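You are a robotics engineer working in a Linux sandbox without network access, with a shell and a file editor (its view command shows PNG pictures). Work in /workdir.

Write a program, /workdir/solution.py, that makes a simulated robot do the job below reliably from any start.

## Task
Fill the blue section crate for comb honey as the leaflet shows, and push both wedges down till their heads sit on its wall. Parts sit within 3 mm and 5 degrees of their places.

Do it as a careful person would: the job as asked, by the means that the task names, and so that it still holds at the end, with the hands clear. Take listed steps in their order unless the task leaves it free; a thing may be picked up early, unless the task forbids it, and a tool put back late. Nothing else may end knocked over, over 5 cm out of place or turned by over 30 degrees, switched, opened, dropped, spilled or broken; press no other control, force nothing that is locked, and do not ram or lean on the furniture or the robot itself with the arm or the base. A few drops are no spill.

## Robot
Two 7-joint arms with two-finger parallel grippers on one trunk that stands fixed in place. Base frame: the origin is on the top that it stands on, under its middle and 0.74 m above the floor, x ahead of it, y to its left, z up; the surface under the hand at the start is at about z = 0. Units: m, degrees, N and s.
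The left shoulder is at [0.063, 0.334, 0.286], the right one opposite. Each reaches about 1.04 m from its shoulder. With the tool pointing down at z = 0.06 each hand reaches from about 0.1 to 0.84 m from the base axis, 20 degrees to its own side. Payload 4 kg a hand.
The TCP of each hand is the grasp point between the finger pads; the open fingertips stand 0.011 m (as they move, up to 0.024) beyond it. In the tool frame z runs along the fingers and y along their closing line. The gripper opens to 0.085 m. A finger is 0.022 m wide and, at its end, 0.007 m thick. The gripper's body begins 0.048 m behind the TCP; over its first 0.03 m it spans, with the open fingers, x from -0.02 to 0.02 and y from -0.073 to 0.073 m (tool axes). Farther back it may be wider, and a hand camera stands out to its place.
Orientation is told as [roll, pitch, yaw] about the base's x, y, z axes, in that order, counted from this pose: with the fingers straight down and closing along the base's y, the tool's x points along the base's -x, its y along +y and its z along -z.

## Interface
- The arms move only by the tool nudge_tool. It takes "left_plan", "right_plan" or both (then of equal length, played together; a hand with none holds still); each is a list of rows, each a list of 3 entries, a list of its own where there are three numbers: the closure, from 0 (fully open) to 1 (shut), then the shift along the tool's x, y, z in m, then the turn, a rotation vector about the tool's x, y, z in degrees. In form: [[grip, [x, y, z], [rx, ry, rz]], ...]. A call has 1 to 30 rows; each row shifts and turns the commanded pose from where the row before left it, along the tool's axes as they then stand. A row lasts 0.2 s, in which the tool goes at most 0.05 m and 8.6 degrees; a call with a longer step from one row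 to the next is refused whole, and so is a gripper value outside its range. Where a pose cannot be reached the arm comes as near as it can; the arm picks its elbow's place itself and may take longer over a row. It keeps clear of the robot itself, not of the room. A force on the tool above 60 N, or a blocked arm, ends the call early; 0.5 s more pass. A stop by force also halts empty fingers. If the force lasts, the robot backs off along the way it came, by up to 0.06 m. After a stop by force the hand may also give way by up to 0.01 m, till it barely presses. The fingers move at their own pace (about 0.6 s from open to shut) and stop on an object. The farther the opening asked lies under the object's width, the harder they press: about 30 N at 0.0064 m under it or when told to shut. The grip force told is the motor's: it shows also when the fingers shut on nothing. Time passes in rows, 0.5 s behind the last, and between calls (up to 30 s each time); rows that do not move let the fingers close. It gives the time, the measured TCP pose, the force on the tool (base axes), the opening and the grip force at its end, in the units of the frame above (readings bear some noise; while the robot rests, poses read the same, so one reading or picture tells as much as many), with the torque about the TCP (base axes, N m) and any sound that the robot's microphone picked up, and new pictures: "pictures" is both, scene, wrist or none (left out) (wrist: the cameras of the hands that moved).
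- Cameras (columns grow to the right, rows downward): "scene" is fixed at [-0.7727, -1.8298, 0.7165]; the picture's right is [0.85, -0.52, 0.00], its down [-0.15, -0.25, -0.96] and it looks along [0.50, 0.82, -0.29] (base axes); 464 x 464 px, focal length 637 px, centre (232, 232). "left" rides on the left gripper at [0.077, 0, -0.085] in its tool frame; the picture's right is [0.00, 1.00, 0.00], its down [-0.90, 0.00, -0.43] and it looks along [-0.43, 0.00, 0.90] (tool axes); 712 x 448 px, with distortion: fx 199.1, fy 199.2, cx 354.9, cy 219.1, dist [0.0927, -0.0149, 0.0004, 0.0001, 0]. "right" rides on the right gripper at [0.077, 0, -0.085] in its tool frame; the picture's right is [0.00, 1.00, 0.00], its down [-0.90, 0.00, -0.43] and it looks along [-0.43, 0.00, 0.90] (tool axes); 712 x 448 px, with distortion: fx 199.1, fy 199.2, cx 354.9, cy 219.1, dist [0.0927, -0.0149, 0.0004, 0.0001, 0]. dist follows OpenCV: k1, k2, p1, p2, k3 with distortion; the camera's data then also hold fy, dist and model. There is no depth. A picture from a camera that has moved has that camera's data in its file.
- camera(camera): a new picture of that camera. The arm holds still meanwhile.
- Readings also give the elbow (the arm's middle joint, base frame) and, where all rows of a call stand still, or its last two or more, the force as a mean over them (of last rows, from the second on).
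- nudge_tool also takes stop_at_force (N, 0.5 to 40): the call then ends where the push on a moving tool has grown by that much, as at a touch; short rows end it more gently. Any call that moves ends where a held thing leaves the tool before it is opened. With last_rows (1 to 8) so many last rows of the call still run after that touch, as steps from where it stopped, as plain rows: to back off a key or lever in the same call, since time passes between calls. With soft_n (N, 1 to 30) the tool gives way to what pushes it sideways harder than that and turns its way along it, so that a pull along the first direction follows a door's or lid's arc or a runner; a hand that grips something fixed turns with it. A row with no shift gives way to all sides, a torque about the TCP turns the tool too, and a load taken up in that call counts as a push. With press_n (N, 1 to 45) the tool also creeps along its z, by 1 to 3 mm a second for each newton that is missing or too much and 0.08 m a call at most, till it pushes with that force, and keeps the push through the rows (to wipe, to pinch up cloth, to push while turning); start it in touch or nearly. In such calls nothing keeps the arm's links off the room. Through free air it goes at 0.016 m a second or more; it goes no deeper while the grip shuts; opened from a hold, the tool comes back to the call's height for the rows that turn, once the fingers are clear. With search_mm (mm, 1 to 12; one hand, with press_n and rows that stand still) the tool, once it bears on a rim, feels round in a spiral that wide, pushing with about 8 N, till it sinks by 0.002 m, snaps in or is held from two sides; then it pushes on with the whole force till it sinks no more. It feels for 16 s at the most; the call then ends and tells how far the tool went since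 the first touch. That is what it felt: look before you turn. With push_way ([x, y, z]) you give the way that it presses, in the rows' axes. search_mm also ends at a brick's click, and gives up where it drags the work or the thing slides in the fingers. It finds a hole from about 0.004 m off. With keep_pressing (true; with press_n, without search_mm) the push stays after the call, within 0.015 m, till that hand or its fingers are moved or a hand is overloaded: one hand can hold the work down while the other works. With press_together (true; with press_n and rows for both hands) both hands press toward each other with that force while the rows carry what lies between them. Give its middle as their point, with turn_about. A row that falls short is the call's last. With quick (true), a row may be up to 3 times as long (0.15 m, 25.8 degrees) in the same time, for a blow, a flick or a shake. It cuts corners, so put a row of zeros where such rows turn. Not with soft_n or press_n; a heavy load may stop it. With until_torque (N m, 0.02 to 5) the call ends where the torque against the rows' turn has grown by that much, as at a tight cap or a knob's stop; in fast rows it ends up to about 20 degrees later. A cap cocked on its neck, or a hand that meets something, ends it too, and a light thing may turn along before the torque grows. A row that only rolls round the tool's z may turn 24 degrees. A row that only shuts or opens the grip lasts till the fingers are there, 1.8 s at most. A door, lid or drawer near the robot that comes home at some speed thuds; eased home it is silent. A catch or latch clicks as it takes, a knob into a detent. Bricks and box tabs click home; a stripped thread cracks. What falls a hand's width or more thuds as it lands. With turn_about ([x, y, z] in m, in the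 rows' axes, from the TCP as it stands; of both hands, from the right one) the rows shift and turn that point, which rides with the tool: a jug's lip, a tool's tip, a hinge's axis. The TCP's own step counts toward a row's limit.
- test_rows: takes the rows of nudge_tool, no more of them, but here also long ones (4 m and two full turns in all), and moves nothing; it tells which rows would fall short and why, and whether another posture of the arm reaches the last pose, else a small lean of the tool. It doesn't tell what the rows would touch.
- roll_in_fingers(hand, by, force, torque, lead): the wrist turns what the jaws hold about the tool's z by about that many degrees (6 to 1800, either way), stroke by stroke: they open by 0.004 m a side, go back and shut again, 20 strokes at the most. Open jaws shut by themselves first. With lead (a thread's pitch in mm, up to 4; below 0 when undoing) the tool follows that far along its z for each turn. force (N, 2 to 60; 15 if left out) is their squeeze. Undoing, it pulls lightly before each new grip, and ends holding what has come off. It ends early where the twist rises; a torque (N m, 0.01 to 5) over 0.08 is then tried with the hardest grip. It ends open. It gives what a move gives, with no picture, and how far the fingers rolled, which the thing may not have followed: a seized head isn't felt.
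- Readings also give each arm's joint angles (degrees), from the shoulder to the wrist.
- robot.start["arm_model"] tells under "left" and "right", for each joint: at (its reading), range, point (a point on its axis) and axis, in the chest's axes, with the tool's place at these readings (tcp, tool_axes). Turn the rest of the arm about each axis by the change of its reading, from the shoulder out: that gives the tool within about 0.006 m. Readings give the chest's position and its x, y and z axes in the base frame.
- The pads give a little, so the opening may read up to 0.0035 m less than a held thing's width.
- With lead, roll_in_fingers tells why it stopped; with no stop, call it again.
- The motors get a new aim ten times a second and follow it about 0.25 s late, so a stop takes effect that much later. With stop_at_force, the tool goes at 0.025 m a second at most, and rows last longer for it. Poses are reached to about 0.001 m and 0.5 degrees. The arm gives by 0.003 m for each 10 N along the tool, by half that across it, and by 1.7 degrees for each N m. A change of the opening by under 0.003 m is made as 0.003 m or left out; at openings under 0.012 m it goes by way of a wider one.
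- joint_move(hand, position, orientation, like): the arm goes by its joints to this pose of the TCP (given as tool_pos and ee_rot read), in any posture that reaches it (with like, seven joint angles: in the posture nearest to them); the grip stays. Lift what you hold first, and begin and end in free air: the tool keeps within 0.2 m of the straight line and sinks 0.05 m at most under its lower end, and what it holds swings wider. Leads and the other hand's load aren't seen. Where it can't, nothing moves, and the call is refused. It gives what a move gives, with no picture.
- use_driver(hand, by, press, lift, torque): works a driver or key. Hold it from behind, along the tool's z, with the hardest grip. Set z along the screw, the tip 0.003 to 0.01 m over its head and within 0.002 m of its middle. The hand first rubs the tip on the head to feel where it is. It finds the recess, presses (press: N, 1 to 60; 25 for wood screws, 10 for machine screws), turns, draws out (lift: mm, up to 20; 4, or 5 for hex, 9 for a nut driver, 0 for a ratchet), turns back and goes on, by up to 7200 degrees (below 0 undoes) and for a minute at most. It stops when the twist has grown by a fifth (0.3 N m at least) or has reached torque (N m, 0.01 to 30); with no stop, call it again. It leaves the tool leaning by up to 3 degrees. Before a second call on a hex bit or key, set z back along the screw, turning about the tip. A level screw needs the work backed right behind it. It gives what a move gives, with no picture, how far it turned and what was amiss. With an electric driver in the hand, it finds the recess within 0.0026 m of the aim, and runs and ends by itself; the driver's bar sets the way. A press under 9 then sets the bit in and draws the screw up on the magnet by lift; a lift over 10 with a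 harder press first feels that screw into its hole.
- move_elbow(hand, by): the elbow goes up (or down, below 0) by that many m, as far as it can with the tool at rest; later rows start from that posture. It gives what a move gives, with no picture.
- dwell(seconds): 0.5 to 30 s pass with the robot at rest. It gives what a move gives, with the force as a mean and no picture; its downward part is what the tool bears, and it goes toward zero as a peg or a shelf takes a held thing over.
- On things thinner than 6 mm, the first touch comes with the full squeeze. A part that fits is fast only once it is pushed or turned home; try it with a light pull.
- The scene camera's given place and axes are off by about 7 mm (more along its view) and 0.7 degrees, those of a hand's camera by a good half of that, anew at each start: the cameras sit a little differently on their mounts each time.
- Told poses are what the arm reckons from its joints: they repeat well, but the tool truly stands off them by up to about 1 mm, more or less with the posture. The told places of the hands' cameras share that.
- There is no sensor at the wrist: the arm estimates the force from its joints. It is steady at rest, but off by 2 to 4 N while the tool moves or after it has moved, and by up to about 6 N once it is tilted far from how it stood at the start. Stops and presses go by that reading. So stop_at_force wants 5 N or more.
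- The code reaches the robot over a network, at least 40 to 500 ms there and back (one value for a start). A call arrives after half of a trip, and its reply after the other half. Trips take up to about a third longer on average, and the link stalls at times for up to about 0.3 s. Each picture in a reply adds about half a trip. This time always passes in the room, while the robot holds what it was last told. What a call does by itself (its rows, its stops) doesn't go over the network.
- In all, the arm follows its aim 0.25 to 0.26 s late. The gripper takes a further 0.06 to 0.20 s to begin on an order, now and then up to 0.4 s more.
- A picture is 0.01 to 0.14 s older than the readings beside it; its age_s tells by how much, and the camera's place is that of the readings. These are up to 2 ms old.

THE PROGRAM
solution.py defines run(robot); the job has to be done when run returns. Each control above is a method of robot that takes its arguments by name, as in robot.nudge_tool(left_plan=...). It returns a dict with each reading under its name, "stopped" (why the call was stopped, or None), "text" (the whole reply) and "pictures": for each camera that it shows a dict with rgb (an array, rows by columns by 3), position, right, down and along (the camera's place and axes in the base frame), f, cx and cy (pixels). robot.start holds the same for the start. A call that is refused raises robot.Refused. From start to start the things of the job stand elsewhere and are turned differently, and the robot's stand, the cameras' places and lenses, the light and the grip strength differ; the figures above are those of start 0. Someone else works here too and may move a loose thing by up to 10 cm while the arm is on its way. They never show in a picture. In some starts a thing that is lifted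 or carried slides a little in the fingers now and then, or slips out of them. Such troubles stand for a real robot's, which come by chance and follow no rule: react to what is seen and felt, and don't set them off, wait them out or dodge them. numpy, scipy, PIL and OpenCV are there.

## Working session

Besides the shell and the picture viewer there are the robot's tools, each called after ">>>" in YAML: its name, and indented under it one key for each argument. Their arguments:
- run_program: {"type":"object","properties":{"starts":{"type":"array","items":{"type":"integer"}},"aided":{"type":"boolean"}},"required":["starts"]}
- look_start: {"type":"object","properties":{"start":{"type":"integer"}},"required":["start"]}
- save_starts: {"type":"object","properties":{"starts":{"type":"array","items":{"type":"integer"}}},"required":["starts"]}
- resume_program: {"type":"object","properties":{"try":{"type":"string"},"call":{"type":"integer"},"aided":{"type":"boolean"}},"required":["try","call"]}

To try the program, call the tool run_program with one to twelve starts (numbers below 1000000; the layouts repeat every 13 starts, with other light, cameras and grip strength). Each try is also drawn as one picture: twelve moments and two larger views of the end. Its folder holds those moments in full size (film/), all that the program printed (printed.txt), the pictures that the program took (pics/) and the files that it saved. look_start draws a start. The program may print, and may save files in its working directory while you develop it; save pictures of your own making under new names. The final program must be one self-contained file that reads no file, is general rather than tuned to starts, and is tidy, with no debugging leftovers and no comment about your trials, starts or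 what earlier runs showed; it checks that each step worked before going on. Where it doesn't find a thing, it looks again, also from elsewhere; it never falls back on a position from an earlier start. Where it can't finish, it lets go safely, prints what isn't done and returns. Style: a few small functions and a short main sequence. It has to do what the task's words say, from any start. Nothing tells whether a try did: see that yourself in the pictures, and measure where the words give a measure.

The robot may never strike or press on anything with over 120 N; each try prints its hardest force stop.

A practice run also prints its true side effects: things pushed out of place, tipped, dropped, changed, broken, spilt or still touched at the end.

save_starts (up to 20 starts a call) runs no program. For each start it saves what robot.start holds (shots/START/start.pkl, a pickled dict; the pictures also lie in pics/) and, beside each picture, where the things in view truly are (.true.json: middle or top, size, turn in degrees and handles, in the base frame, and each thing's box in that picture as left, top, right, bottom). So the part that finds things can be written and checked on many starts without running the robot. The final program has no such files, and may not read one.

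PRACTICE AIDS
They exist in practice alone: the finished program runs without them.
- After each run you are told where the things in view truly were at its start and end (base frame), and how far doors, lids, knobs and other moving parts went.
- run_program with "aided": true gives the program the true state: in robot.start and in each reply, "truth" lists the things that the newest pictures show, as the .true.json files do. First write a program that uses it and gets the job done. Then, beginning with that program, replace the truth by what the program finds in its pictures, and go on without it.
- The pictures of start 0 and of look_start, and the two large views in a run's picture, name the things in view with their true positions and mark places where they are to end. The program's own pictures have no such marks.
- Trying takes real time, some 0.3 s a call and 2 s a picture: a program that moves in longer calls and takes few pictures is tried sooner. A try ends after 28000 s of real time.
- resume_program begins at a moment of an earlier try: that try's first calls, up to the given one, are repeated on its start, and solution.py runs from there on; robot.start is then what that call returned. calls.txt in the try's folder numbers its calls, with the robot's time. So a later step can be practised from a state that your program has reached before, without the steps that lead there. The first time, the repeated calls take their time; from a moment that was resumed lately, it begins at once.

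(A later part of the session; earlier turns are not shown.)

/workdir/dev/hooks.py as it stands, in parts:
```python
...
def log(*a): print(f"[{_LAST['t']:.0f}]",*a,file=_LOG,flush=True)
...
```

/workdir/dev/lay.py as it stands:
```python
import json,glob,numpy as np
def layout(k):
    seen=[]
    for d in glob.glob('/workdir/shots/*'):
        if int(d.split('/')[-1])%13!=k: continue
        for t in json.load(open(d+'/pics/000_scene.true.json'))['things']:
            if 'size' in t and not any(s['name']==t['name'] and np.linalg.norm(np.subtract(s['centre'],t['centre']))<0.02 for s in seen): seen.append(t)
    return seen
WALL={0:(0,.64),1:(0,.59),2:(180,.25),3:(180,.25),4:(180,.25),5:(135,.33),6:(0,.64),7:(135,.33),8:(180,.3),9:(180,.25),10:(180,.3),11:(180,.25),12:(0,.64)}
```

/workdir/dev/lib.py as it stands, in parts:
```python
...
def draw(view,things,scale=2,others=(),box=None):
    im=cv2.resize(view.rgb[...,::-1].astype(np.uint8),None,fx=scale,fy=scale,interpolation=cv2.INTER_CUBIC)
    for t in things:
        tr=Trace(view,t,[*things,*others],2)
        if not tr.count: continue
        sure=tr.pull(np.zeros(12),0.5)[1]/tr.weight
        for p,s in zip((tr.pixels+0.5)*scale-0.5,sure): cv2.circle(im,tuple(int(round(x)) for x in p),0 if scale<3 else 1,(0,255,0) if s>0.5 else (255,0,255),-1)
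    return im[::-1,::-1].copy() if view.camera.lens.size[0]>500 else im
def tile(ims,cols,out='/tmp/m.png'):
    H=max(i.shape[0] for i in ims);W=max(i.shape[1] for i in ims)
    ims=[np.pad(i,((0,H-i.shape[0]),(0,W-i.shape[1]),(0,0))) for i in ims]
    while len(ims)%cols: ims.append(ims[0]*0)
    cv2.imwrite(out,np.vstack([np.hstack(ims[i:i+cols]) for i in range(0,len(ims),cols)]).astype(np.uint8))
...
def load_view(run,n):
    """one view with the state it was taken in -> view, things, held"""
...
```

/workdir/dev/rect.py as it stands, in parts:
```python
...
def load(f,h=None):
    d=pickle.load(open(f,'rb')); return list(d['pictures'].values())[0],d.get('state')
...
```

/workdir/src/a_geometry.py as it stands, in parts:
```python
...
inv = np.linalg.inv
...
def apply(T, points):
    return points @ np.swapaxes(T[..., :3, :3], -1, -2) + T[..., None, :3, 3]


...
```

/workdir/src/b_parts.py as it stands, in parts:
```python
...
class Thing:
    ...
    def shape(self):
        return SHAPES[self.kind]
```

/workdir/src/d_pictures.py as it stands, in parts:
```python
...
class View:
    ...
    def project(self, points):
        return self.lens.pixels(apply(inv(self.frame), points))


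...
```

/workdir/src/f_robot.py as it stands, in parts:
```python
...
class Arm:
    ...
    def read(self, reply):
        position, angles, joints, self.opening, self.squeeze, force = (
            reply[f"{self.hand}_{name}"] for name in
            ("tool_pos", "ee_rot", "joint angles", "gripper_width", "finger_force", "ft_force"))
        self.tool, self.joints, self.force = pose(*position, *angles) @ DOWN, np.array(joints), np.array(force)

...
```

>>> run_program:
  starts: [5,2,9,12,1,0]
  aided: true

```text
start 5: the program ran to its end; ended at 667 s after 467 calls; force stops 0; side effects: none; picture: runs/013_start5/film.png
truly, at the start (base frame, m): section crate middle [0.587, 0.178, 0.038], turned 44.0 degrees; slotted separator middle [0.628, 0.498, 0.047], turned 59.0 degrees; honey section middle [0.418, -0.05, 0.054], turned 71.0 degrees; honey section middle [0.351, 0.063, 0.054], turned -137.0 degrees; honey section middle [0.385, 0.25, 0.054], turned 70.0 degrees; honey section middle [0.508, 0.347, 0.054], turned 131.0 degrees; follower board middle [0.585, 0.523, 0.078], turned 59.0 degrees; wedge middle [0.635, 0.372, 0.051], turned 30.0 degrees; wedge middle [0.696, 0.408, 0.051], turned 30.0 degrees; section crate leaflet middle [0.332, 0.579, 0.133], turned 47.0 degrees; board rack middle [0.606, 0.51, 0.021], turned 59.0 degrees; wedge rack middle [0.667, 0.388, 0.03], turned 30.0 degrees
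truly, at the end (base frame, m): section crate middle [0.584, 0.179, 0.038], turned 47.0 degrees; slotted separator middle [0.576, 0.187, 0.051], turned 47.0 degrees; honey section middle [0.631, 0.21, 0.059], turned 47.0 degrees; honey section middle [0.594, 0.245, 0.059], turned -133.0 degrees; honey section middle [0.519, 0.164, 0.059], turned 47.0 degrees; honey section middle [0.557, 0.13, 0.059], turned 47.0 degrees; follower board middle [0.615, 0.15, 0.073], turned 47.0 degrees; wedge middle [0.583, 0.092, 0.064], turned 47.0 degrees; wedge middle [0.671, 0.187, 0.064], turned 47.0 degrees; wedge rack middle [0.667, 0.389, 0.03], turned 30.0 degrees; board rack middle [0.606, 0.51, 0.021], turned 59.0 degrees; cracked disc middle [-0.17, -0.573, 0.009], turned 5.0 degrees
truly, parts that move: yellow fittings box lid flap turns from 90 (shut) to 0 (open) degrees: 0 at the start, 0 to 0 on the way, 0 at the end; yellow fittings box lid turns from 90 (shut) to 0 (open) degrees: 0 at the start, 0 to 0 on the way, 0 at the end

start 2: the program ran to its end; ended at 876 s after 434 calls; force stops 0; side effects: sc wedge is still touched; picture: runs/013_start2/film.png
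truly, at the start (base frame, m): section crate middle [0.215, 0.462, 0.038], turned 91.0 degrees; slotted separator middle [0.178, 0.804, 0.047], turned 86.0 degrees; honey section middle [0.344, 0.485, 0.054], turned -107.0 degrees; honey section middle [0.35, 0.272, 0.054], turned -47.0 degrees; honey section middle [0.196, 0.231, 0.054], turned 89.0 degrees; honey section middle [0.054, 0.167, 0.054], turned -30.0 degrees; follower board middle [0.128, 0.807, 0.078], turned 86.0 degrees; wedge middle [0.366, 0.649, 0.051], turned 86.0 degrees; wedge middle [0.371, 0.718, 0.051], turned 86.0 degrees; wedge rack middle [0.371, 0.683, 0.03], turned 86.0 degrees; scrap tray middle [0.275, -0.105, 0.015], turned 90.0 degrees
truly, at the end (base frame, m): section crate middle [0.216, 0.461, 0.038], turned 91.0 degrees; slotted separator middle [0.205, 0.461, 0.051], turned 90.0 degrees; honey section middle [0.178, 0.515, 0.059], turned -90.0 degrees; honey section middle [0.23, 0.515, 0.059], turned -90.0 degrees; honey section middle [0.231, 0.406, 0.059], turned 90.0 degrees; honey section middle [0.179, 0.406, 0.059], turned 90.0 degrees; follower board middle [0.259, 0.461, 0.073], turned 90.0 degrees; wedge middle [0.281, 0.396, 0.162], turned 90.0 degrees; wedge middle [0.371, 0.718, 0.051], turned 86.0 degrees; wedge rack middle [0.371, 0.683, 0.03], turned 86.0 degrees; scrap tray middle [0.275, -0.105, 0.015], turned 90.0 degrees; section crate leaflet middle [-0.068, 0.608, 0.133], turned 96.0 degrees
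truly, parts that move: yellow fittings box lid flap turns from 90 (shut) to 0 (open) degrees: 0 at the start, 0 to 0 on the way, 0 at the end; yellow fittings box right lid wing turns from 90 (shut) to 0 (open) degrees: 0 at the start, 0 to 0 on the way, 0 at the end; yellow fittings box lid turns from 90 (shut) to 0 (open) degrees: 0 at the start, 0 to 0 on the way, 0 at the end; yellow fittings box left lid wing turns from 90 (shut) to 0 (open) degrees: 0 at the start, 0 to 0 on the way, 0 at the end; yellow fittings box back wall turns from 90 (shut) to 0 (open) degrees: -0 at the start, -0 to -0 on the way, -0 at the end
Not done: the wedge doesn't go in

start 9: the program ran to its end; ended at 743 s after 440 calls; force stops 0; side effects: none; picture: runs/013_start9/film.png
truly, at the start (base frame, m): section crate middle [0.248, -0.282, 0.038], turned -173.0 degrees; slotted separator middle [0.168, -0.041, 0.047], turned 87.0 degrees; honey section middle [0.363, -0.463, 0.054], turned 96.0 degrees; honey section middle [0.069, -0.461, 0.054], turned 45.0 degrees; honey section middle [0.269, -0.461, 0.054], turned 69.0 degrees; honey section middle [0.083, -0.575, 0.054], turned 160.0 degrees; follower board middle [0.118, -0.038, 0.078], turned 87.0 degrees; wedge middle [0.282, -0.138, 0.051], turned 100.0 degrees; wedge middle [0.27, -0.069, 0.051], turned 100.0 degrees; wedge rack middle [0.278, -0.104, 0.03], turned 100.0 degrees
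truly, at the end (base frame, m): section crate middle [0.249, -0.279, 0.038], turned -174.0 degrees; slotted separator middle [0.25, -0.29, 0.051], turned 6.0 degrees; honey section middle [0.302, -0.259, 0.059], turned -174.0 degrees; honey section middle [0.198, -0.322, 0.059], turned -174.0 degrees; honey section middle [0.193, -0.271, 0.059], turned -174.0 degrees; honey section middle [0.308, -0.31, 0.059], turned -174.0 degrees; follower board middle [0.244, -0.236, 0.073], turned -174.0 degrees; wedge middle [0.178, -0.228, 0.064], turned -174.0 degrees; wedge middle [0.308, -0.213, 0.064], turned -174.0 degrees; wedge rack middle [0.278, -0.103, 0.03], turned 100.0 degrees; board rack middle [0.143, -0.04, 0.021], turned 87.0 degrees; section crate leaflet middle [-0.115, -0.384, 0.133], turned 85.0 degrees
truly, parts that move: yellow fittings box right side turns from 90 (shut) to 0 (open) degrees: 0 at the start, 0 to 0 on the way, 0 at the end; yellow fittings box right front ear turns from 90 (shut) to 0 (open) degrees: -0 at the start, -0 to -0 on the way, -0 at the end; yellow fittings box right back ear turns from 90 (shut) to 0 (open) degrees: 0 at the start, 0 to 0 on the way, 0 at the end; yellow fittings box front wall turns from 90 (shut) to 0 (open) degrees: -0 at the start, -0 to -0 on the way, -0 at the end; yellow fittings box left lid wing turns from 90 (shut) to 0 (open) degrees: 0 at the start, 0 to 0 on the way, 0 at the end; yellow fittings box left back ear turns from 90 (shut) to 0 (open) degrees: 0 at the start, 0 to 0 on the way, 0 at the end; yellow fittings box lid turns from 90 (shut) to 0 (open) degrees: 0 at the start, 0 to 0 on the way, 0 at the end; yellow fittings box back wall turns from 90 (shut) to 0 (open) degrees: -0 at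 the start, -0 to -0 on the way, -0 at the end

start 12: the program ran to its end; ended at 372 s after 195 calls; force stops 0; side effects: sc section on the floor; picture: runs/013_start12/film.png
truly, at the start (base frame, m): section crate middle [0.275, -0.481, 0.038], turned -177.0 degrees; slotted separator middle [0.199, -0.71, 0.047], turned -63.0 degrees; honey section middle [0.004, -0.205, 0.054], turned -132.0 degrees; honey section middle [0.032, -0.501, 0.054], turned -33.0 degrees; honey section middle [0.132, -0.161, 0.054], turned -102.0 degrees; honey section middle [0.238, -0.29, 0.054], turned -116.0 degrees; follower board middle [0.244, -0.687, 0.078], turned -63.0 degrees; wedge middle [0.053, -0.675, 0.051], turned -93.0 degrees; wedge middle [0.049, -0.745, 0.051], turned -93.0 degrees; section crate leaflet middle [0.514, -0.385, 0.133], turned -87.0 degrees; board rack middle [0.222, -0.698, 0.021], turned -63.0 degrees
truly, at the end (base frame, m): section crate middle [0.274, -0.48, 0.038], turned -177.0 degrees; slotted separator middle [0.275, -0.491, 0.051], turned 3.0 degrees; honey section middle [-0.271, -0.448, -0.616], turned -160.0 degrees; honey section middle [0.221, -0.519, 0.059], turned 3.0 degrees; honey section middle [0.133, -0.161, 0.054], turned -102.0 degrees; honey section middle [0.331, -0.514, 0.059], turned -177.0 degrees; follower board middle [0.244, -0.687, 0.078], turned -63.0 degrees; wedge middle [0.053, -0.675, 0.051], turned -93.0 degrees; wedge middle [0.049, -0.745, 0.051], turned -93.0 degrees; cracked disc middle [0.065, 0.625, 0.009], turned -130.0 degrees
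truly, parts that move: yellow fittings box lid flap turns from 90 (shut) to 0 (open) degrees: 0 at the start, 0 to 0 on the way, 0 at the end; yellow fittings box right lid wing turns from 90 (shut) to 0 (open) degrees: 0 at the start, 0 to 0 on the way, 0 at the end; yellow fittings box lid turns from 90 (shut) to 0 (open) degrees: 0 at the start, 0 to 0 on the way, 0 at the end
Not done: the right arm stopped short: stopped (right hand): the held thing left the tool; the commanded pose is now the measured one

start 1: the program ran to its end; ended at 201 s after 120 calls; force stops 0; side effects: sc separator is still touched; picture: runs/013_start1/film.png
truly, at the start (base frame, m): section crate middle [0.162, 0.058, 0.038], turned -90.0 degrees; slotted separator middle [0.18, -0.211, 0.047], turned -74.0 degrees; honey section middle [0.217, 0.392, 0.054], turned 63.0 degrees; honey section middle [0.04, 0.224, 0.054], turned -6.0 degrees; honey section middle [0.23, 0.269, 0.054], turned 8.0 degrees; honey section middle [-0.001, 0.095, 0.054], turned -6.0 degrees; follower board middle [0.229, -0.198, 0.078], turned -74.0 degrees; wedge middle [0.028, -0.147, 0.051], turned -112.0 degrees; wedge middle [0.002, -0.212, 0.051], turned -112.0 degrees; section crate leaflet middle [0.424, 0.104, 0.133], turned -85.0 degrees; board rack middle [0.205, -0.204, 0.021], turned -74.0 degrees
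truly, at the end (base frame, m): section crate middle [0.163, 0.054, 0.038], turned -88.0 degrees; slotted separator middle [0.174, 0.053, 0.147], turned 92.0 degrees; honey section middle [0.217, 0.392, 0.054], turned 63.0 degrees; honey section middle [0.04, 0.224, 0.054], turned -6.0 degrees; honey section middle [0.23, 0.269, 0.054], turned 8.0 degrees; honey section middle [-0.001, 0.095, 0.054], turned -6.0 degrees; follower board middle [0.229, -0.198, 0.078], turned -74.0 degrees; wedge middle [0.028, -0.147, 0.051], turned -112.0 degrees; wedge middle [0.002, -0.212, 0.051], turned -112.0 degrees; section crate leaflet middle [0.427, 0.092, 0.133], turned -86.0 degrees; board rack middle [0.205, -0.204, 0.021], turned -74.0 degrees; wedge rack middle [0.013, -0.179, 0.03], turned -112.0 degrees
truly, parts that move: yellow fittings box right lid wing turns from 90 (shut) to 0 (open) degrees: 0 at the start, 0 to 0 on the way, 0 at the end; yellow fittings box lid flap turns from 90 (shut) to 0 (open) degrees: 0 at the start, 0 to 0 on the way, 0 at the end; yellow fittings box left lid wing turns from 90 (shut) to 0 (open) degrees: 0 at the start, 0 to 0 on the way, 0 at the end; yellow fittings box lid turns from 90 (shut) to 0 (open) degrees: 0 at the start, 0 to 0 on the way, 0 at the end; yellow fittings box back wall turns from 90 (shut) to 0 (open) degrees: -0 at the start, -0 to -0 on the way, -0 at the end; yellow fittings box left back ear turns from 90 (shut) to 0 (open) degrees: 0 at the start, 0 to 0 on the way, 0 at the end; yellow fittings box right back ear turns from 90 (shut) to 0 (open) degrees: 0 at the start, 0 to 0 on the way, 0 at the end
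Not done: the separator doesn't go in

start 0: the program ran to its end; ended at 471 s after 288 calls; force stops 0; side effects: none; picture: runs/013_start0/film.png
truly, at the start (base frame, m): section crate middle [0.216, -0.371, 0.038], turned 90.0 degrees; slotted separator middle [0.238, -0.698, 0.047], turned -80.0 degrees; honey section middle [0.01, -0.211, 0.054], turned -78.0 degrees; honey section middle [0.094, -0.151, 0.054], turned -90.0 degrees; honey section middle [0.192, -0.138, 0.054], turned -95.0 degrees; honey section middle [0.284, -0.156, 0.054], turned -74.0 degrees; follower board middle [0.287, -0.689, 0.078], turned -80.0 degrees; wedge middle [0.123, -0.543, 0.051], turned -93.0 degrees; wedge middle [0.118, -0.612, 0.051], turned -93.0 degrees; wedge rack middle [0.119, -0.577, 0.03], turned -93.0 degrees; board rack middle [0.263, -0.693, 0.021], turned -80.0 degrees; yellow fittings box lid flap middle [0.165, -1.015, 0.002], turned to 0.0 degrees (shut 90.0, open 0.0); yellow fittings box left lid wing middle [0.064, -1.102, 0.002], turned to 0.0 degrees (shut 90.0, open 0.0); yellow fittings box lid middle [0.165, -1.105, 0.002], turned to 0.0 degrees (shut 90.0, open 0.0)
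truly, at the end (base frame, m): section crate middle [0.215, -0.374, 0.038], turned 90.0 degrees; slotted separator middle [0.204, -0.374, 0.051], turned -90.0 degrees; honey section middle [0.178, -0.429, 0.059], turned 90.0 degrees; honey section middle [0.178, -0.319, 0.059], turned -90.0 degrees; honey section middle [0.23, -0.32, 0.059], turned -90.0 degrees; honey section middle [0.23, -0.429, 0.059], turned -90.0 degrees; follower board middle [0.31, -0.432, 0.068], turned -87.0 degrees; wedge middle [0.123, -0.543, 0.051], turned -93.0 degrees; wedge middle [0.118, -0.612, 0.051], turned -93.0 degrees; section crate leaflet middle [0.483, -0.357, 0.133], turned -82.0 degrees; cracked disc middle [0.065, 0.675, 0.009], turned -130.0 degrees; wedge rack middle [0.119, -0.577, 0.03], turned -93.0 degrees; board rack middle [0.263, -0.693, 0.021], turned -80.0 degrees
truly, parts that move: yellow fittings box lid flap turns from 90 (shut) to 0 (open) degrees: 0 at the start, 0 to 0 on the way, 0 at the end; yellow fittings box left lid wing turns from 90 (shut) to 0 (open) degrees: 0 at the start, 0 to 0 on the way, 0 at the end; yellow fittings box lid turns from 90 (shut) to 0 (open) degrees: 0 at the start, 0 to 0 on the way, 0 at the end; yellow fittings box right lid wing turns from 90 (shut) to 0 (open) degrees: 0 at the start, 0 to 0 on the way, 0 at the end
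Not done: the right arm stopped short: stopped (right hand): the held thing left the tool; the commanded pose is now the measured one
```

```bash
cd /workdir
cat > dev/brief.sh <<'EOF'
for r in "$@"; do echo "== $r"; grep -E 'PLAN|misfit|STOP|TEXT|TROUBLE|SWING' runs/$r/log.txt | sed -E 's/^\[[0-9]+\] +misfit ([0-9.]+):.*/\1/; s/PLAN (a|the) (.*) \[[-0-9. ]*\] (left|right) effort ([0-9.]+).*/PLAN \2 \3 \4/; s/section of the //; s/STOP (left|right) stopped[^:]*: (.{22}).*/STOP(\2)/; s/ +/ /g' | tr '\n' ' ' | sed -E 's/(\[[0-9]+\] PLAN)/\n\1/g'; echo; done
EOF
bash dev/brief.sh 013_start{5,2,9,12,1,0}; tail -12 runs/013_start12/log.txt | cut -c1-300; tail -9 runs/013_start0/log.txt | cut -c1-300; tail -8 runs/013_start12/calls.txt;  tail -6 runs/013_start0/calls.txt
```

```text
== 013_start5
[42] SWING OFF left [-30. -1. 0. 102. 0. 80. 0.] [12. -0. 12. 1. 0. -0. -0.] [42] SWING OFF left [-30. -1. 0. 102. 0. 80. 0.] [12. -0. 12. 1. 0. -0. -0.] 
[62] PLAN separator left 2.7 1.8 2.4 1.8 2.4 1.6 1.9 3.4 4.2 3.5 2.5 1.8 3.1 1.0 1.2 2.7 0.9 
[171] PLAN back row left 0.3 1.6 0.6 1.0 0.8 0.9 1.4 
[236] PLAN back row left 0.2 7.1 1.7 1.3 1.2 1.5 1.6 
[298] PLAN front row left 2.8 1.9 1.1 1.6 1.0 1.2 1.0 
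[363] PLAN front row left 2.6 7.3 1.1 1.6 1.2 1.1 1.3 
[433] PLAN follower left 0.3 1.6 1.1 1.3 1.1 0.8 1.2 
[502] PLAN wedge left 0.4 2.6 0.7 0.9 4.2 2.4 1.9 1.5 1.1 
[578] PLAN wedge left 0.3 3.3 1.1 0.9 2.2 [641] SWING OFF right [-90. -1. -0. 102. -0. 80. -0.] [12. -0. 12. 0. 0. 0. 0.] [641] SWING OFF right [-90. -1. -0. 102. -0. 80. -0.] [12. -0. 12. 0. 0. 0. 0.] 
== 013_start2
[20] SWING OFF right [-90. -1. -0. 102. -0. 80. -0.] [15. -0. 15. 0. 0. -0. 0.] [20] SWING OFF right [-90. -1. -0. 102. -0. 80. -0.] [15. -0. 15. 0. 0. -0. 0.] [41] SWING OFF left [ -0. 1. 0. 111. 0. 68. 0.] [-17. 1. -17. -0. 1. -0. -0.] [52] SWING OFF left [-35. 0. -5. 106. 0. 74. -0.] [24. -1. 25. 0. 0. 0. 1.] 
[85] PLAN separator left 5.4 1.6 1.0 0.7 1.5 5.9 2.5 1.8 2.0 0.8 1.2 1.3 0.7 
[214] PLAN back row left 7.8 1.2 1.1 1.2 0.7 1.7 1.7 
[326] PLAN back row left 2.3 [377] SWING OFF left [-65. -0. 0. 122. -5. 68. 157.] [12. -1. 12. 1. 0. -0. 0.] 9.9 1.5 0.9 1.4 1.9 1.6 
[429] PLAN front row right 5.4 3.5 1.2 1.6 1.0 1.0 0.8 
[522] PLAN front row left 2.9 5.8 1.3 1.4 0.7 1.1 0.7 
[625] PLAN follower left 2.1 2.2 1.2 1.6 1.7 1.1 0.8 
[723] PLAN wedge left 2.2 1.9 2.3 2.1 3.9 2.7 5.8 2.0 1.2 3.2 0.8 5.7 1.2 1.7 4.6 2.2 6.0 [875] TROUBLE the wedge doesn't go in 
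== 013_start9
[8] SWING OFF right [-90. -1. -0. 102. -0. 80. -0.] [21. -1. 20. 1. 1. 0. -1.] [44] SWING OFF left [-90. -1. -0. 102. -0. 80. 0.] [19. -0. 18. 0. 0. 0. -0.] [44] SWING OFF left [-90. -1. -0. 102. -0. 80. 0.] [19. -0. 18. 0. 0. 0. -0.] [58] SWING OFF right [ 30. 1. 0. 111. -0. 68. -0.] [-17. 0. -17. -0. 1. -0. -0.] [68] SWING OFF right [-20. 0. -5. 106. 0. 74. -0.] [30. -1. 31. 1. 0. 0. 0.] 
[74] PLAN separator left 3.4 1.8 1.3 0.8 1.0 1.1 1.2 
[151] PLAN back row right 7.9 [168] SWING OFF left [-90. -1. -0. 102. -0. 80. 0.] [12. -1. 13. 1. 0. -0. 0.] [168] SWING OFF left [-90. -1. -0. 102. -0. 80. 0.] [12. -1. 13. 1. 0. -0. 0.] 12.5 0.5 1.6 1.3 1.3 0.7 
[237] PLAN back row right 3.3 [250] SWING OFF left [-90. -1. -0. 102. -0. 80. 0.] [12. -0. 12. 0. 0. 0. -0.] [250] SWING OFF left [-90. -1. -0. 102. -0. 80. 0.] [12. -0. 12. 0. 0. 0. -0.] 6.4 1.4 1.8 2.2 2.8 0.8 
[314] PLAN front row right 6.3 [326] SWING OFF left [-90. -1. -0. 102. -0. 80. 0.] [17. -0. 17. 0. 0. 0. -0.] [326] SWING OFF left [-90. -1. -0. 102. -0. 80. 0.] [17. -0. 17. 0. 0. 0. -0.] 9.7 0.9 0.7 1.1 2.0 0.6 
[395] PLAN front row right 3.5 8.7 0.8 0.6 0.7 6.2 5.5 1.1 1.0 0.9 1.1 2.2 
[497] PLAN follower left 1.2 4.4 3.3 1.0 0.9 1.7 2.2 2.1 
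[574] PLAN wedge left 3.3 2.3 0.9 2.9 3.1 2.5 
[646] PLAN wedge left 0.7 [651] SWING OFF right [-90. -1. -0. 102. -0. 80. -0.] [13. -0. 13. 0. 0. 0. -0.] 2.1 0.7 1.4 1.1 
== 013_start12
[19] SWING OFF left [-90. -1. -0. 102. -0. 80. 0.] [15. -1. 15. 1. 1. -0. -1.] [19] SWING OFF left [-90. -1. -0. 102. -0. 80. 0.] [15. -1. 15. 1. 1. -0. -1.] [38] SWING OFF left [-90. -1. -0. 102. -0. 80. 0.] [16. -1. 16. 0. 0. 0. -0.] [38] SWING OFF left [-90. -1. -0. 102. -0. 80. 0.] [16. -1. 16. 0. 0. 0. -0.] [49] SWING OFF right [-120. 1. 0. 111. -0. 68. 0.] [28. -1. 29. 1. -0. 0. 0.] [54] SWING OFF right [-30. 1. -0. 111. 0. 68. -0.] [-12. 0. -13. -0. 0. -0. -1.] [67] SWING OFF right [-32. -0. -2. 106. 0. 74. -0.] [27. -1. 27. 1. 0. -0. 0.] 
[72] PLAN separator right 2.7 1.7 0.9 1.5 1.7 1.8 2.0 
[144] PLAN back row right 4.6 [162] SWING OFF left [-90. -1. -0. 102. -0. 80. 0.] [16. -1. 16. 0. 0. 0. -1.] [162] SWING OFF left [-90. -1. -0. 102. -0. 80. 0.] [16. -1. 16. 0. 0. 0. -1.] 2.2 0.9 0.9 2.5 1.7 1.9 
[233] PLAN back row right 4.0 [255] SWING OFF left [-90. -1. -0. 102. -0. 80. 0.] [-22. 1. -21. -1. -0. 0. 0.] 10.3 1.7 1.2 1.4 1.7 0.7 
[323] PLAN front row right 10.3 [342] SWING OFF left [-90. -1. -0. 102. -0. 80. 0.] [19. -1. 19. 1. 1. 0. -0.] [342] SWING OFF left [-90. -1. -0. 102. -0. 80. 0.] [19. -1. 19. 1. 1. 0. -0.] [372] STOP(the held thing left th) [372] TEXT heard: thud, thud [372] TEXT stopped (right hand): the held thing left the tool; the commanded pose is now the measured one [372] TROUBLE the right arm stopped short: stopped (right hand): the held thing left the tool; the commanded pose is now the measured one 
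== 013_start1
[23] SWING OFF left [-30. 1. -0. 111. 0. 68. 0.] [-20. 1. -20. -1. 1. 0. -1.] [36] SWING OFF left [ 60. 1. -0. 111. 0. 68. 0.] [-17. 1. -17. -1. 1. 0. -1.] [75] SWING OFF right [-90. -1. -0. 102. -0. 80. -0.] [14. -0. 14. 0. 0. 0. 0.] [75] SWING OFF right [-90. -1. -0. 102. -0. 80. -0.] [14. -0. 14. 0. 0. 0. 0.] 
[75] PLAN separator left 4.5 8.3 1.0 3.3 3.4 4.7 4.0 2.7 3.0 3.2 2.8 1.0 5.5 3.4 1.0 3.3 2.4 [196] STOP(the force on the tool ) 33.6 [201] TROUBLE the separator doesn't go in 
== 013_start0
[15] SWING OFF left [-90. -1. -0. 102. -0. 80. 0.] [15. -1. 15. 1. 0. -0. -0.] [15] SWING OFF left [-90. -1. -0. 102. -0. 80. 0.] [15. -1. 15. 1. 0. -0. -0.] [39] SWING OFF left [-90. -1. -0. 102. -0. 80. 0.] [12. -0. 12. 0. 0. 0. 0.] [39] SWING OFF left [-90. -1. -0. 102. -0. 80. 0.] [12. -0. 12. 0. 0. 0. 0.] [45] SWING OFF right [-30. 1. -0. 111. 0. 68. -0.] [-20. 1. -20. -1. 1. 0. -1.] [49] SWING OFF right [ 0. 1. -0. 111. -0. 68. -0.] [-12. 0. -13. -0. 1. 0. -1.] [57] SWING OFF right [ 60. 1. -0. 111. 0. 68. -0.] [-22. 1. -23. -1. 1. 0. -1.] [62] SWING OFF right [-26. 0. -11. 106. 0. 74. -0.] [25. -0. 25. 0. 0. -0. 0.] 
[66] PLAN separator right 8.5 1.7 0.8 1.0 1.0 1.8 1.0 
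[137] PLAN back row right 12.7 [166] SWING OFF right [108. -1. 0. 129. -2. 72. -4.] [-40. 1. -40. -1. 0. -0. 0.] 2.1 0.8 1.2 1.1 0.9 1.9 
[228] PLAN back row left 9.3 11.3 1.0 0.7 1.3 0.5 0.6 
[295] PLAN front row right 5.1 [312] SWING OFF left [-90. -1. -0. 102. -0. 80. 0.] [21. -1. 21. 1. 1. 0. -1.] [312] SWING OFF left [-90. -1. -0. 102. -0. 80. 0.] [21. -1. 21. 1. 1. 0. -1.] [338] SWING OFF right [-21. -1. 0. 122. 3. 66. -71.] [19. -1. 19. 1. 1. 0. -0.] 2.8 0.8 1.7 1.1 0.8 1.5 
[373] PLAN front row left 3.5 6.6 0.8 1.7 1.3 1.0 1.0 
[436] PLAN follower right 3.4 [450] SWING OFF left [-90. -1. -0. 102. -0. 80. 0.] [14. -0. 14. 0. 0. 0. 0.] [450] SWING OFF left [-90. -1. -0. 102. -0. 80. 0.] [14. -0. 14. 0. 0. 0. 0.] [471] STOP(the held thing left th) [471] TEXT heard: thud [471] TEXT stopped (right hand): the held thing left the tool; the commanded pose is now the measured one [471] TROUBLE the right arm stopped short: stopped (right hand): the held thing left the tool; the commanded pose is now the measured one 
[344]   grip 59.0 -> 58.8 0.0N
[352]   travel right [ 73.   8.  -0. 124. -13.  76. -18.] off [-3. -0. -3.  0.  0. -0. -0.]
[353]   v60 sec 0.84 moved -0.3 0.4 -0.7 0.1 0.2 0.3
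[358]   feel True off 0.4 -0.0 0.3 -0.0 -0.4 -0.1 F [-1.6  0.9  0.6]
[359]   v61 sec 0.83 moved -0.6 -0.0 -0.1 0.1 0.3 -0.1
[362]   feel True off -1.0 -0.1 0.2 0.1 0.1 0.3 F [-3.4  1.2  0.5]
[363]   grip 40.0 -> 48.0 31.1N
[366]   feel True off 0.5 0.7 0.3 -0.0 -0.0 0.0 F [-2.1  2.6 -1.5]
[372]   STOP right stopped (right hand): the held thing left the tool; the commanded pose is now the measured one tool [ 0.093 -0.159  0.379] F [-3.3 -0.4  1.5] w 0.04
[372]   TEXT heard: thud, thud
[372]   TEXT stopped (right hand): the held thing left the tool; the commanded pose is now the measured one
[372] TROUBLE the right arm stopped short: stopped (right hand): the held thing left the tool; the commanded pose is now the measured one
[459]   feel True off -0.7 -0.2 0.2 0.1 -0.1 0.1 F [-0.2 -0.7  0.2]
[460]   v93 fol 0.77 moved 0.7 -0.2 0.0 0.0 -0.0 -0.0
[463]   feel True off 0.3 -0.1 -0.2 -0.3 0.2 -0.0 F [-1.   1.3  0.2]
[464]   grip 2.0 -> 10.0 20.1N
[467]   feel True off 0.1 0.0 0.6 -0.1 0.0 0.0 F [-0.6  1.5 -2. ]
[471]   STOP right stopped (right hand): the held thing left the tool; the commanded pose is now the measured one tool [ 0.305 -0.429  0.278] F [-0.9  0.  -0.3] w 0.0027
[471]   TEXT heard: thud
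[471]   TEXT stopped (right hand): the held thing left the tool; the commanded pose is now the measured one
[471] TROUBLE the right arm stopped short: stopped (right hand): the held thing left the tool; the commanded pose is now the measured one
188 359.1 s dwell
189 359.3 s camera
190 361.6 s nudge_tool
191 363.3 s nudge_tool
192 366.4 s nudge_tool
193 367.5 s nudge_tool
194 370.3 s joint_move
195 372.2 s joint_move
283 460.5 s camera
284 462.6 s nudge_tool
285 463.8 s nudge_tool
286 467.0 s nudge_tool
287 468.0 s nudge_tool
288 470.9 s joint_move
```

View /workdir/runs/013_start12/film.png

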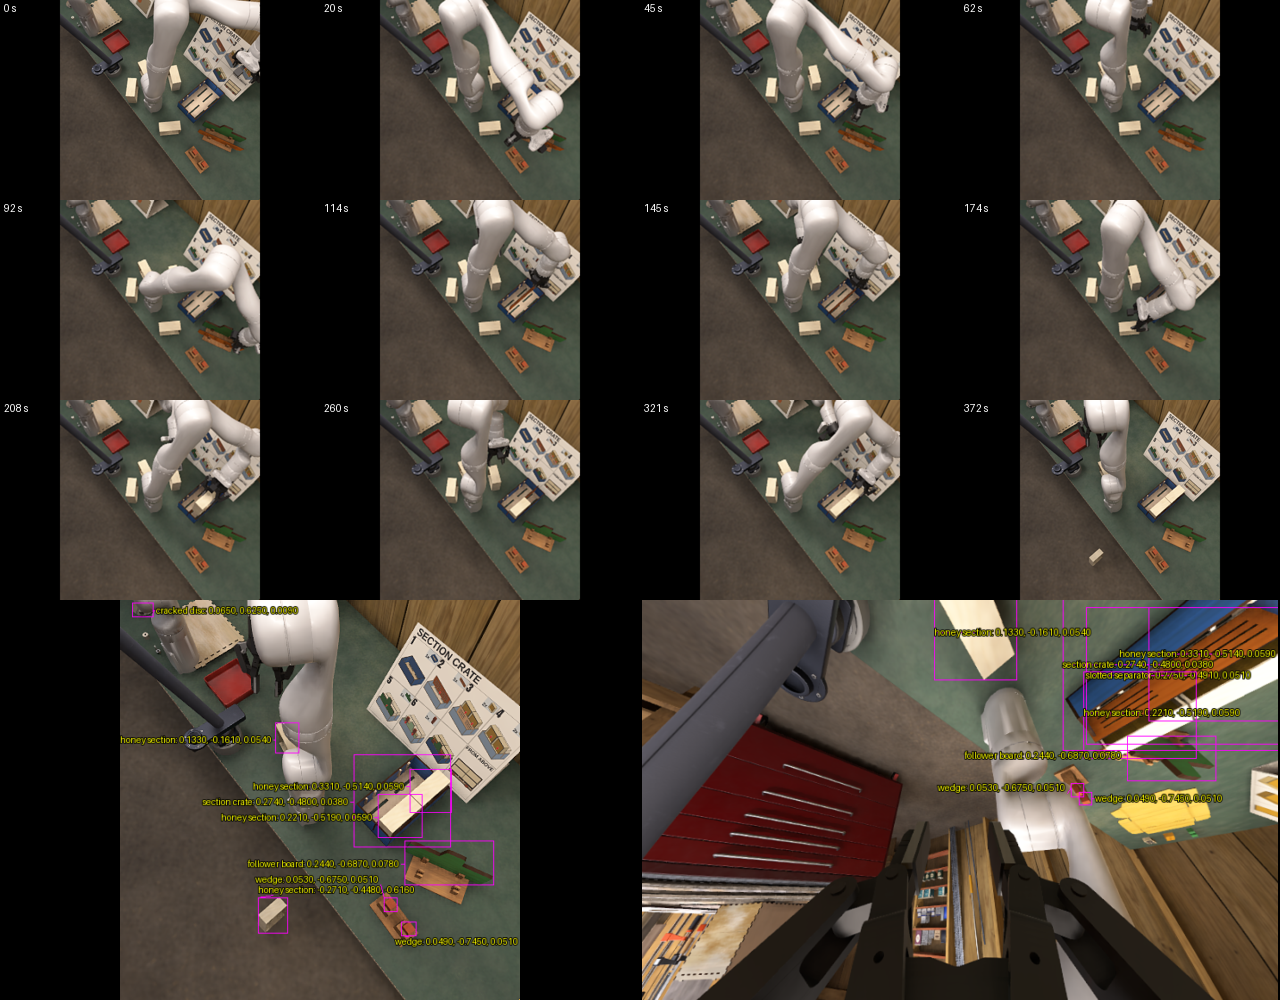

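```bash
cd /workdir && cat > dev/slides.py <<'EOF'
# in-hand motion of held parts (from the program's own estimates), between looks
exec(open('/workdir/dev/lib.py').read())
for a in sys.argv[1:]:
 for run in sorted(glob.glob(f'/workdir/runs/{a}*')):
  out=[]; prev=None
  for f in sorted(glob.glob(f'{run}/v*.pkl')):
    d=pickle.load(open(f,'rb')); L=[a['load'] for a in d['arms'].values() if a['load']]
    if not L: prev=None; continue
    kind,P=L[0]
    if prev is None: k=0; out.append('|'+kind[:3])
    elif d['t']!=prev[1]:
        k+=1
    if prev is not None:
        D=P@inv(prev[0]); pad=np.array([[0,0,.012]]); s=(apply(D,pad)-pad)[0]*1000; r=np.degrees(Rotation.from_matrix(D[:3,:3]).as_rotvec())
        if np.abs(s).max()>1.6 or np.abs(r).max()>1.6: out.append(f"#{k}@{prev[1]:.0f}(x{s[0]:.0f} z{s[2]:.0f} p{r[1]:.0f})")
    prev=P,d['t']
  print(run.split('/')[-1],' '.join(out))
EOF
python dev/slides.py 013; grep -h 'grip .*-> .*[0-9][0-9]\.[0-9]N' runs/013_start{5,2,9,12,1,0}/log.txt | awk '{printf "%s ", $6}'; echo; f() { grep -v travel runs/$1/log.txt | grep -v SWING | cut -c1-150; }; f 013_start1 | sed -n '6,60p'
```

```text
013_start0 |sep |sec |sec #1@269(x-0 z0 p-5) |sec |sec
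013_start1 |sep #1@128(x1 z0 p-3) #4@139(x-1 z-2 p-0) #5@144(x1 z2 p1) #6@151(x-1 z-2 p-2) #10@165(x-1 z-2 p-0) #12@174(x2 z3 p1) #13@182(x-1 z-1 p-1) #15@189(x1 z2 p1)
013_start12 |sep |sec |sec #1@295(x-2 z6 p0)
013_start2 |sep |sec |sec #1@391(x0 z3 p1) |sec |sec |fol |wed #1@777(x-0 z0 p2) #2@782(x1 z-2 p-2) #3@787(x-1 z1 p2) #4@794(x3 z-2 p-4) #5@799(x0 z-2 p0) #6@805(x-3 z5 p4) #9@825(x2 z-1 p-3) #11@837(x-3 z4 p4) #13@850(x-1 z1 p2) #14@857(x3 z-3 p-4) #15@862(x-0 z-2 p0)
013_start5 |sep #9@141(x0 z1 p0) |sec |sec |sec |sec |fol |wed #4@554(x-2 z2 p3) #5@560(x2 z-1 p-2) |wed #1@617(x2 z-2 p-1)
013_start9 |sep |sec #1@208(x2 z2 p4) |sec |sec #1@366(x0 z2 p-3) |sec #1@438(x0 z5 p-1) #5@457(x-1 z7 p-0) #6@467(x-1 z4 p-1) |fol #5@558(x3 z0 p-0) #6@564(x-2 z-1 p0) |wed #3@631(x-1 z2 p3) #4@634(x1 z-1 p-3) |wed
28.0N 32.1N 32.5N 31.6N 32.3N 21.5N 31.8N 32.3N 26.5N 26.6N 33.4N 38.4N 38.1N 38.1N 37.9N 26.3N 38.1N 20.3N 24.0N 24.2N 23.9N 24.1N 18.0N 24.4N 24.3N 20.1N 20.4N 27.5N 30.6N 30.8N 31.1N 27.6N 24.7N 28.8N 29.5N 29.3N 29.7N 20.1N 
[104]   feel True off -0.4 0.2 0.6 -0.0 -0.3 -0.3 F [-0.6  0.5  0.7]
[105]   grip -5.0 -> 2.8 27.6N
[108]   feel True off 0.5 0.2 -0.6 -0.0 0.0 -0.1 F [-1.2 -0.7 -2.9]
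[121]   grip 85.0 -> 85.1 0.1N
[128]   v14+ cra 0.81 moved 0.5 -0.0 0.3 0.1 -0.0 0.0
[128]   v14+ sep 0.74 at 2.2 11.7 107.0 -0.0 -2.4 -0.1 moved 2.7 0.2 -3.1 0.3 -2.8 0.1 | cra 0.81 
[128]   v14+ sep 0.71 at 2.1 11.4 106.7 -0.3 -2.4 -0.1 moved 2.6 0.0 -3.4 0.1 -2.9 0.1 | cra 0.81 
[128]   misfit 8.3: 2.2 0.7 -3.0 -0.0 -2.4 -0.1
[130]   feel True off -0.2 0.3 -0.6 0.0 -0.1 0.1 F [-0.1  1.  -1.3]
[131]   v16+ cra 0.81 moved -0.1 0.1 0.2 0.1 0.0 -0.0
[131]   v16+ sep 0.73 at -0.3 10.7 109.7 -0.4 -0.1 -0.3 moved -0.7 -0.3 -0.6 -0.3 0.1 -0.3 | cra 0.81 
[131]   v16+ sep 0.71 at 0.2 10.9 109.9 -0.3 -0.2 -0.1 moved -0.2 -0.2 -0.4 -0.2 -0.0 -0.1 | cra 0.81 
[131]   misfit 1.0: -0.3 -0.3 -0.3 -0.4 -0.1 -0.3
[135]   feel True off 0.4 -0.6 0.5 -0.0 0.2 -0.3 F [-0.2  1.6  0.6]
[136]   v18+ cra 0.81 moved -0.1 -0.1 -0.0 0.1 0.0 0.0
[136]   v18+ sep 0.73 at -1.9 9.3 80.8 -0.2 0.8 -0.2 moved -1.2 -0.5 -0.3 -0.2 0.5 -0.4 | cra 0.79 
[136]   v18+ sep 0.73 at -1.8 9.1 80.9 -0.5 0.7 -0.1 moved -1.2 -0.5 -0.2 -0.5 0.5 -0.4 | cra 0.79 
[136]   misfit 3.3: -1.9 -1.7 -0.2 -0.2 0.8 -0.2
[138]   feel True off -0.2 0.6 0.3 -0.1 0.3 0.2 F [-1.2  1.6 -1.3]
[139]   v20+ cra 0.81 moved 0.0 0.2 -0.2 0.1 -0.0 0.0
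[139]   v20+ sep 0.83 at 1.4 12.9 82.5 0.5 -0.1 0.4 moved 1.6 0.6 1.3 0.4 -0.4 0.6 | cra 0.81 
[139]   v20+ sep 0.83 at 1.4 12.9 82.5 0.5 -0.1 0.4 moved 1.6 0.6 1.3 0.4 -0.4 0.6 | cra 0.81 
[139]   misfit 3.4: 1.4 1.9 1.5 0.5 -0.1 0.4
[143]   feel True off 0.4 0.2 0.4 0.1 -0.5 -0.1 F [-1.1  0.7  0.8]
[144]   v22+ cra 0.83 moved 0.2 0.1 -0.1 0.2 0.0 0.2
[144]   v22+ sep 0.73 at -5.6 9.9 36.8 -0.5 3.7 -1.0 moved -2.4 -0.3 -0.7 -0.2 1.2 -0.8 | cra 0.83 
[144]   v22+ sep 0.73 at -5.6 9.9 36.8 -0.5 3.7 -1.0 moved -2.4 -0.3 -0.7 -0.3 1.2 -0.8 | cra 0.83 
[144]   misfit 4.7: -2.5 -1.1 -1.3 -0.5 0.7 -1.0
[150]   feel True off 0.5 -0.9 0.4 -0.1 -0.0 0.1 F [ 0.2  0.4 -1.8]
[151]   v24+ cra 0.81 moved 0.2 0.2 0.1 0.1 0.0 0.5
[151]   v24+ sep 0.77 at 1.9 11.0 109.3 0.5 -1.4 0.2 moved 2.7 0.5 0.0 0.3 -1.5 0.8 | cra 0.81 
[151]   v24+ sep 0.77 at 1.9 11.0 109.3 0.5 -1.4 0.2 moved 2.8 0.6 0.1 0.3 -1.5 0.8 | cra 0.81 
[151]   misfit 4.0: 1.9 0.0 -0.7 0.5 -1.4 0.2
[153]   feel True off -0.5 0.4 -0.3 0.1 0.2 -0.2 F [-2.5  0.9 -0.5]
[154]   v26+ cra 0.81 moved -0.1 -0.0 -0.0 0.1 -0.0 -0.0
[154]   v26+ sep 0.70 at -1.4 9.6 109.7 -0.5 0.5 -0.3 moved -1.7 -0.6 -0.8 -0.4 0.3 -0.5 | cra 0.81 
[154]   v26+ sep 0.58 at 0.3 10.7 110.6 -0.2 0.2 0.3 moved -0.1 -0.1 0.0 -0.1 0.0 0.2 | cra 0.81 
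[154]   misfit 2.7: -1.4 -1.4 -0.3 -0.5 0.5 -0.3
[156]   feel True off -0.0 -0.2 0.1 0.0 -0.0 0.2 F [ 0.1  0.4 -2.4]
[157]   v28+ cra 0.81 moved 0.1 0.1 0.1 0.1 0.0 0.0
[157]   v28+ sep 0.82 at 1.6 12.6 110.7 0.4 -0.4 0.3 moved 1.6 0.6 0.8 0.5 -0.3 0.5 | cra 0.81 
[157]   v28+ sep 0.78 at 1.6 12.6 110.6 0.4 -0.4 0.3 moved 1.6 0.6 0.8 0.5 -0.3 0.5 | cra 0.81 
[157]   misfit 3.0: 1.6 1.6 0.7 0.4 -0.4 0.3
[160]   feel True off 0.4 0.2 0.6 -0.1 0.0 -0.3 F [-0.6  1.4 -0.1]
[162]   v30+ cra 0.81 moved -0.0 0.1 -0.0 0.1 0.0 -0.0
[162]   v30+ sep 0.72 at -1.9 9.3 80.0 -0.4 0.5 -0.0 moved -1.6 -0.7 -0.6 -0.4 0.5 -0.4 | cra 0.78 
[162]   v30+ sep 0.62 at -0.2 10.7 81.3 -0.1 0.2 0.4 moved 0.1 -0.1 0.5 -0.1 0.2 0.1 | cra 0.81 
[162]   misfit 3.2: -1.9 -1.7 -1.0 -0.4 0.5 -0.0
[163]   feel True off -0.3 -0.3 0.2 0.1 0.0 0.1 F [ 0.5  1.3 -1.1]
[165]   v32+ cra 0.81 moved 0.2 -0.3 -0.0 0.1 -0.0 -0.0
[165]   v32+ sep 0.83 at 1.5 12.3 82.1 0.3 -0.1 0.3 moved 1.4 0.8 1.4 0.5 -0.2 0.4 | cra 0.81 
[165]   v32+ sep 0.83 at 1.5 12.3 82.2 0.3 -0.1 0.3 moved 1.4 0.8 1.4 0.5 -0.2 0.4 | cra 0.81 
[165]   misfit 2.8: 1.5 1.3 1.1 0.3 -0.1 0.3
[169]   feel True off 1.0 0.2 0.6 -0.1 -0.0 0.1 F [-1.8  0.4  0.2]
[170]   v34+ cra 0.82 moved -0.3 0.3 -0.2 0.2 -0.0 0.1
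```

```bash
cd /workdir && grep 'wed 0' runs/013_start2/log.txt | sed -n '3,20p' | cut -c1-120; python - <<'EOF'
exec(open('/workdir/dev/lib.py').read())
ims=[]
for run,n in (('013_start1',18),('013_start1',19),('013_start2',126),('013_start2',127)):
    v,th,held=load_view(run,n); 
    held=held or load_view(run,n-1)[2]
    k=4; im=draw(v,[held,th[0]],k,others=th[1:]); c=v.project(apply(held.pose,held.shape.middle[None]))[0]; cx,cy=(712-c[0])*k,(448-c[1])*k
    x0=int(np.clip(cx-450,0,712*k-900)); y0=int(np.clip(cy-(150 if n==18 else 350),0,448*k-700)); ims.append(im[y0:y0+700,x0:x0+900])
tile(ims,2)
EOF
```

```text
[777]   v122+ wed 0.72 at -65.5 -65.0 119.1 -1.5 0.1 0.1 moved -0.1 -1.9 -0.1 -1.7 0.0 0.1 | cra 0.82 
[777]   v122+ wed 0.72 at -65.6 -65.0 119.1 -1.5 0.1 0.1 moved -0.1 -1.9 -0.1 -1.7 0.0 0.1 | cra 0.82 
[782]   v124+ wed 0.68 at -65.2 -62.4 121.7 1.6 -0.0 0.1 moved -0.1 0.6 1.8 1.6 -0.1 -0.0 | cra 0.82 
[782]   v124+ wed 0.68 at -65.2 -62.4 121.7 1.6 -0.0 0.1 moved -0.0 0.6 1.8 1.5 -0.1 -0.0 | cra 0.82 
[787]   v126+ wed 0.69 at -64.8 -64.6 118.7 -1.6 0.2 0.1 moved -0.0 -0.8 -1.1 -1.8 0.1 0.0 | cra 0.82 
[787]   v126+ wed 0.68 at -64.7 -64.5 119.0 -1.3 0.2 0.1 moved -0.0 -0.7 -0.8 -1.5 0.1 0.0 | cra 0.82 
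[794]   v128+ wed 0.63 at -65.6 -53.9 82.2 4.0 0.1 -0.3 moved -0.1 2.6 1.8 4.3 -0.0 0.0 | cra 0.82 
[794]   v128+ wed 0.52 at -65.7 -58.7 79.1 -3.2 0.1 -0.4 moved -0.1 -2.1 -1.2 -2.9 -0.0 -0.1 | cra 0.82 
[799]   v130+ wed 0.64 at -64.3 -56.3 81.9 0.1 -0.3 0.3 moved -0.1 -0.3 0.8 -0.1 -0.0 0.0 | cra 0.82 
[799]   v130+ wed 0.68 at -64.4 -57.0 83.4 -0.1 -0.3 0.1 moved -0.1 -1.1 2.3 -0.4 -0.0 -0.0 | cra 0.82 
[805]   v132+ wed 0.67 at -65.6 -59.7 48.8 -3.5 0.2 0.2 moved 0.0 -1.2 -4.0 -3.6 0.1 0.0 | cra 0.82 
[805]   v132+ wed 0.67 at -65.6 -59.7 48.8 -3.5 0.2 0.2 moved 0.0 -1.2 -4.0 -3.6 0.1 0.0 | cra 0.82 
[814]   v134+ wed 0.69 at -65.5 -63.4 120.2 1.4 0.2 0.2 moved 0.1 0.6 1.2 1.1 0.0 0.0 | cra 0.82 
[814]   v134+ wed 0.69 at -65.5 -63.4 120.4 1.4 0.2 0.2 moved 0.1 0.6 1.3 1.2 0.0 0.0 | cra 0.82 
[818]   v136+ wed 0.69 at -64.6 -64.3 119.3 -0.9 -0.1 -0.1 moved -0.1 -0.4 -0.8 -0.9 -0.0 0.1 | cra 0.82 
[818]   v136+ wed 0.69 at -64.6 -64.4 119.2 -1.0 -0.1 -0.1 moved -0.1 -0.4 -0.9 -1.0 -0.0 0.1 | cra 0.82 
[825]   v138+ wed 0.60 at -65.9 -54.4 82.1 3.0 -0.0 0.4 moved -0.1 2.0 1.1 3.1 -0.1 0.0 | cra 0.82 
[825]   v138+ wed 0.57 at -66.0 -60.2 77.1 -7.8 -0.0 0.3 moved -0.1 -3.8 -3.7 -7.7 -0.0 -0.0 | cra 0.81 
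```

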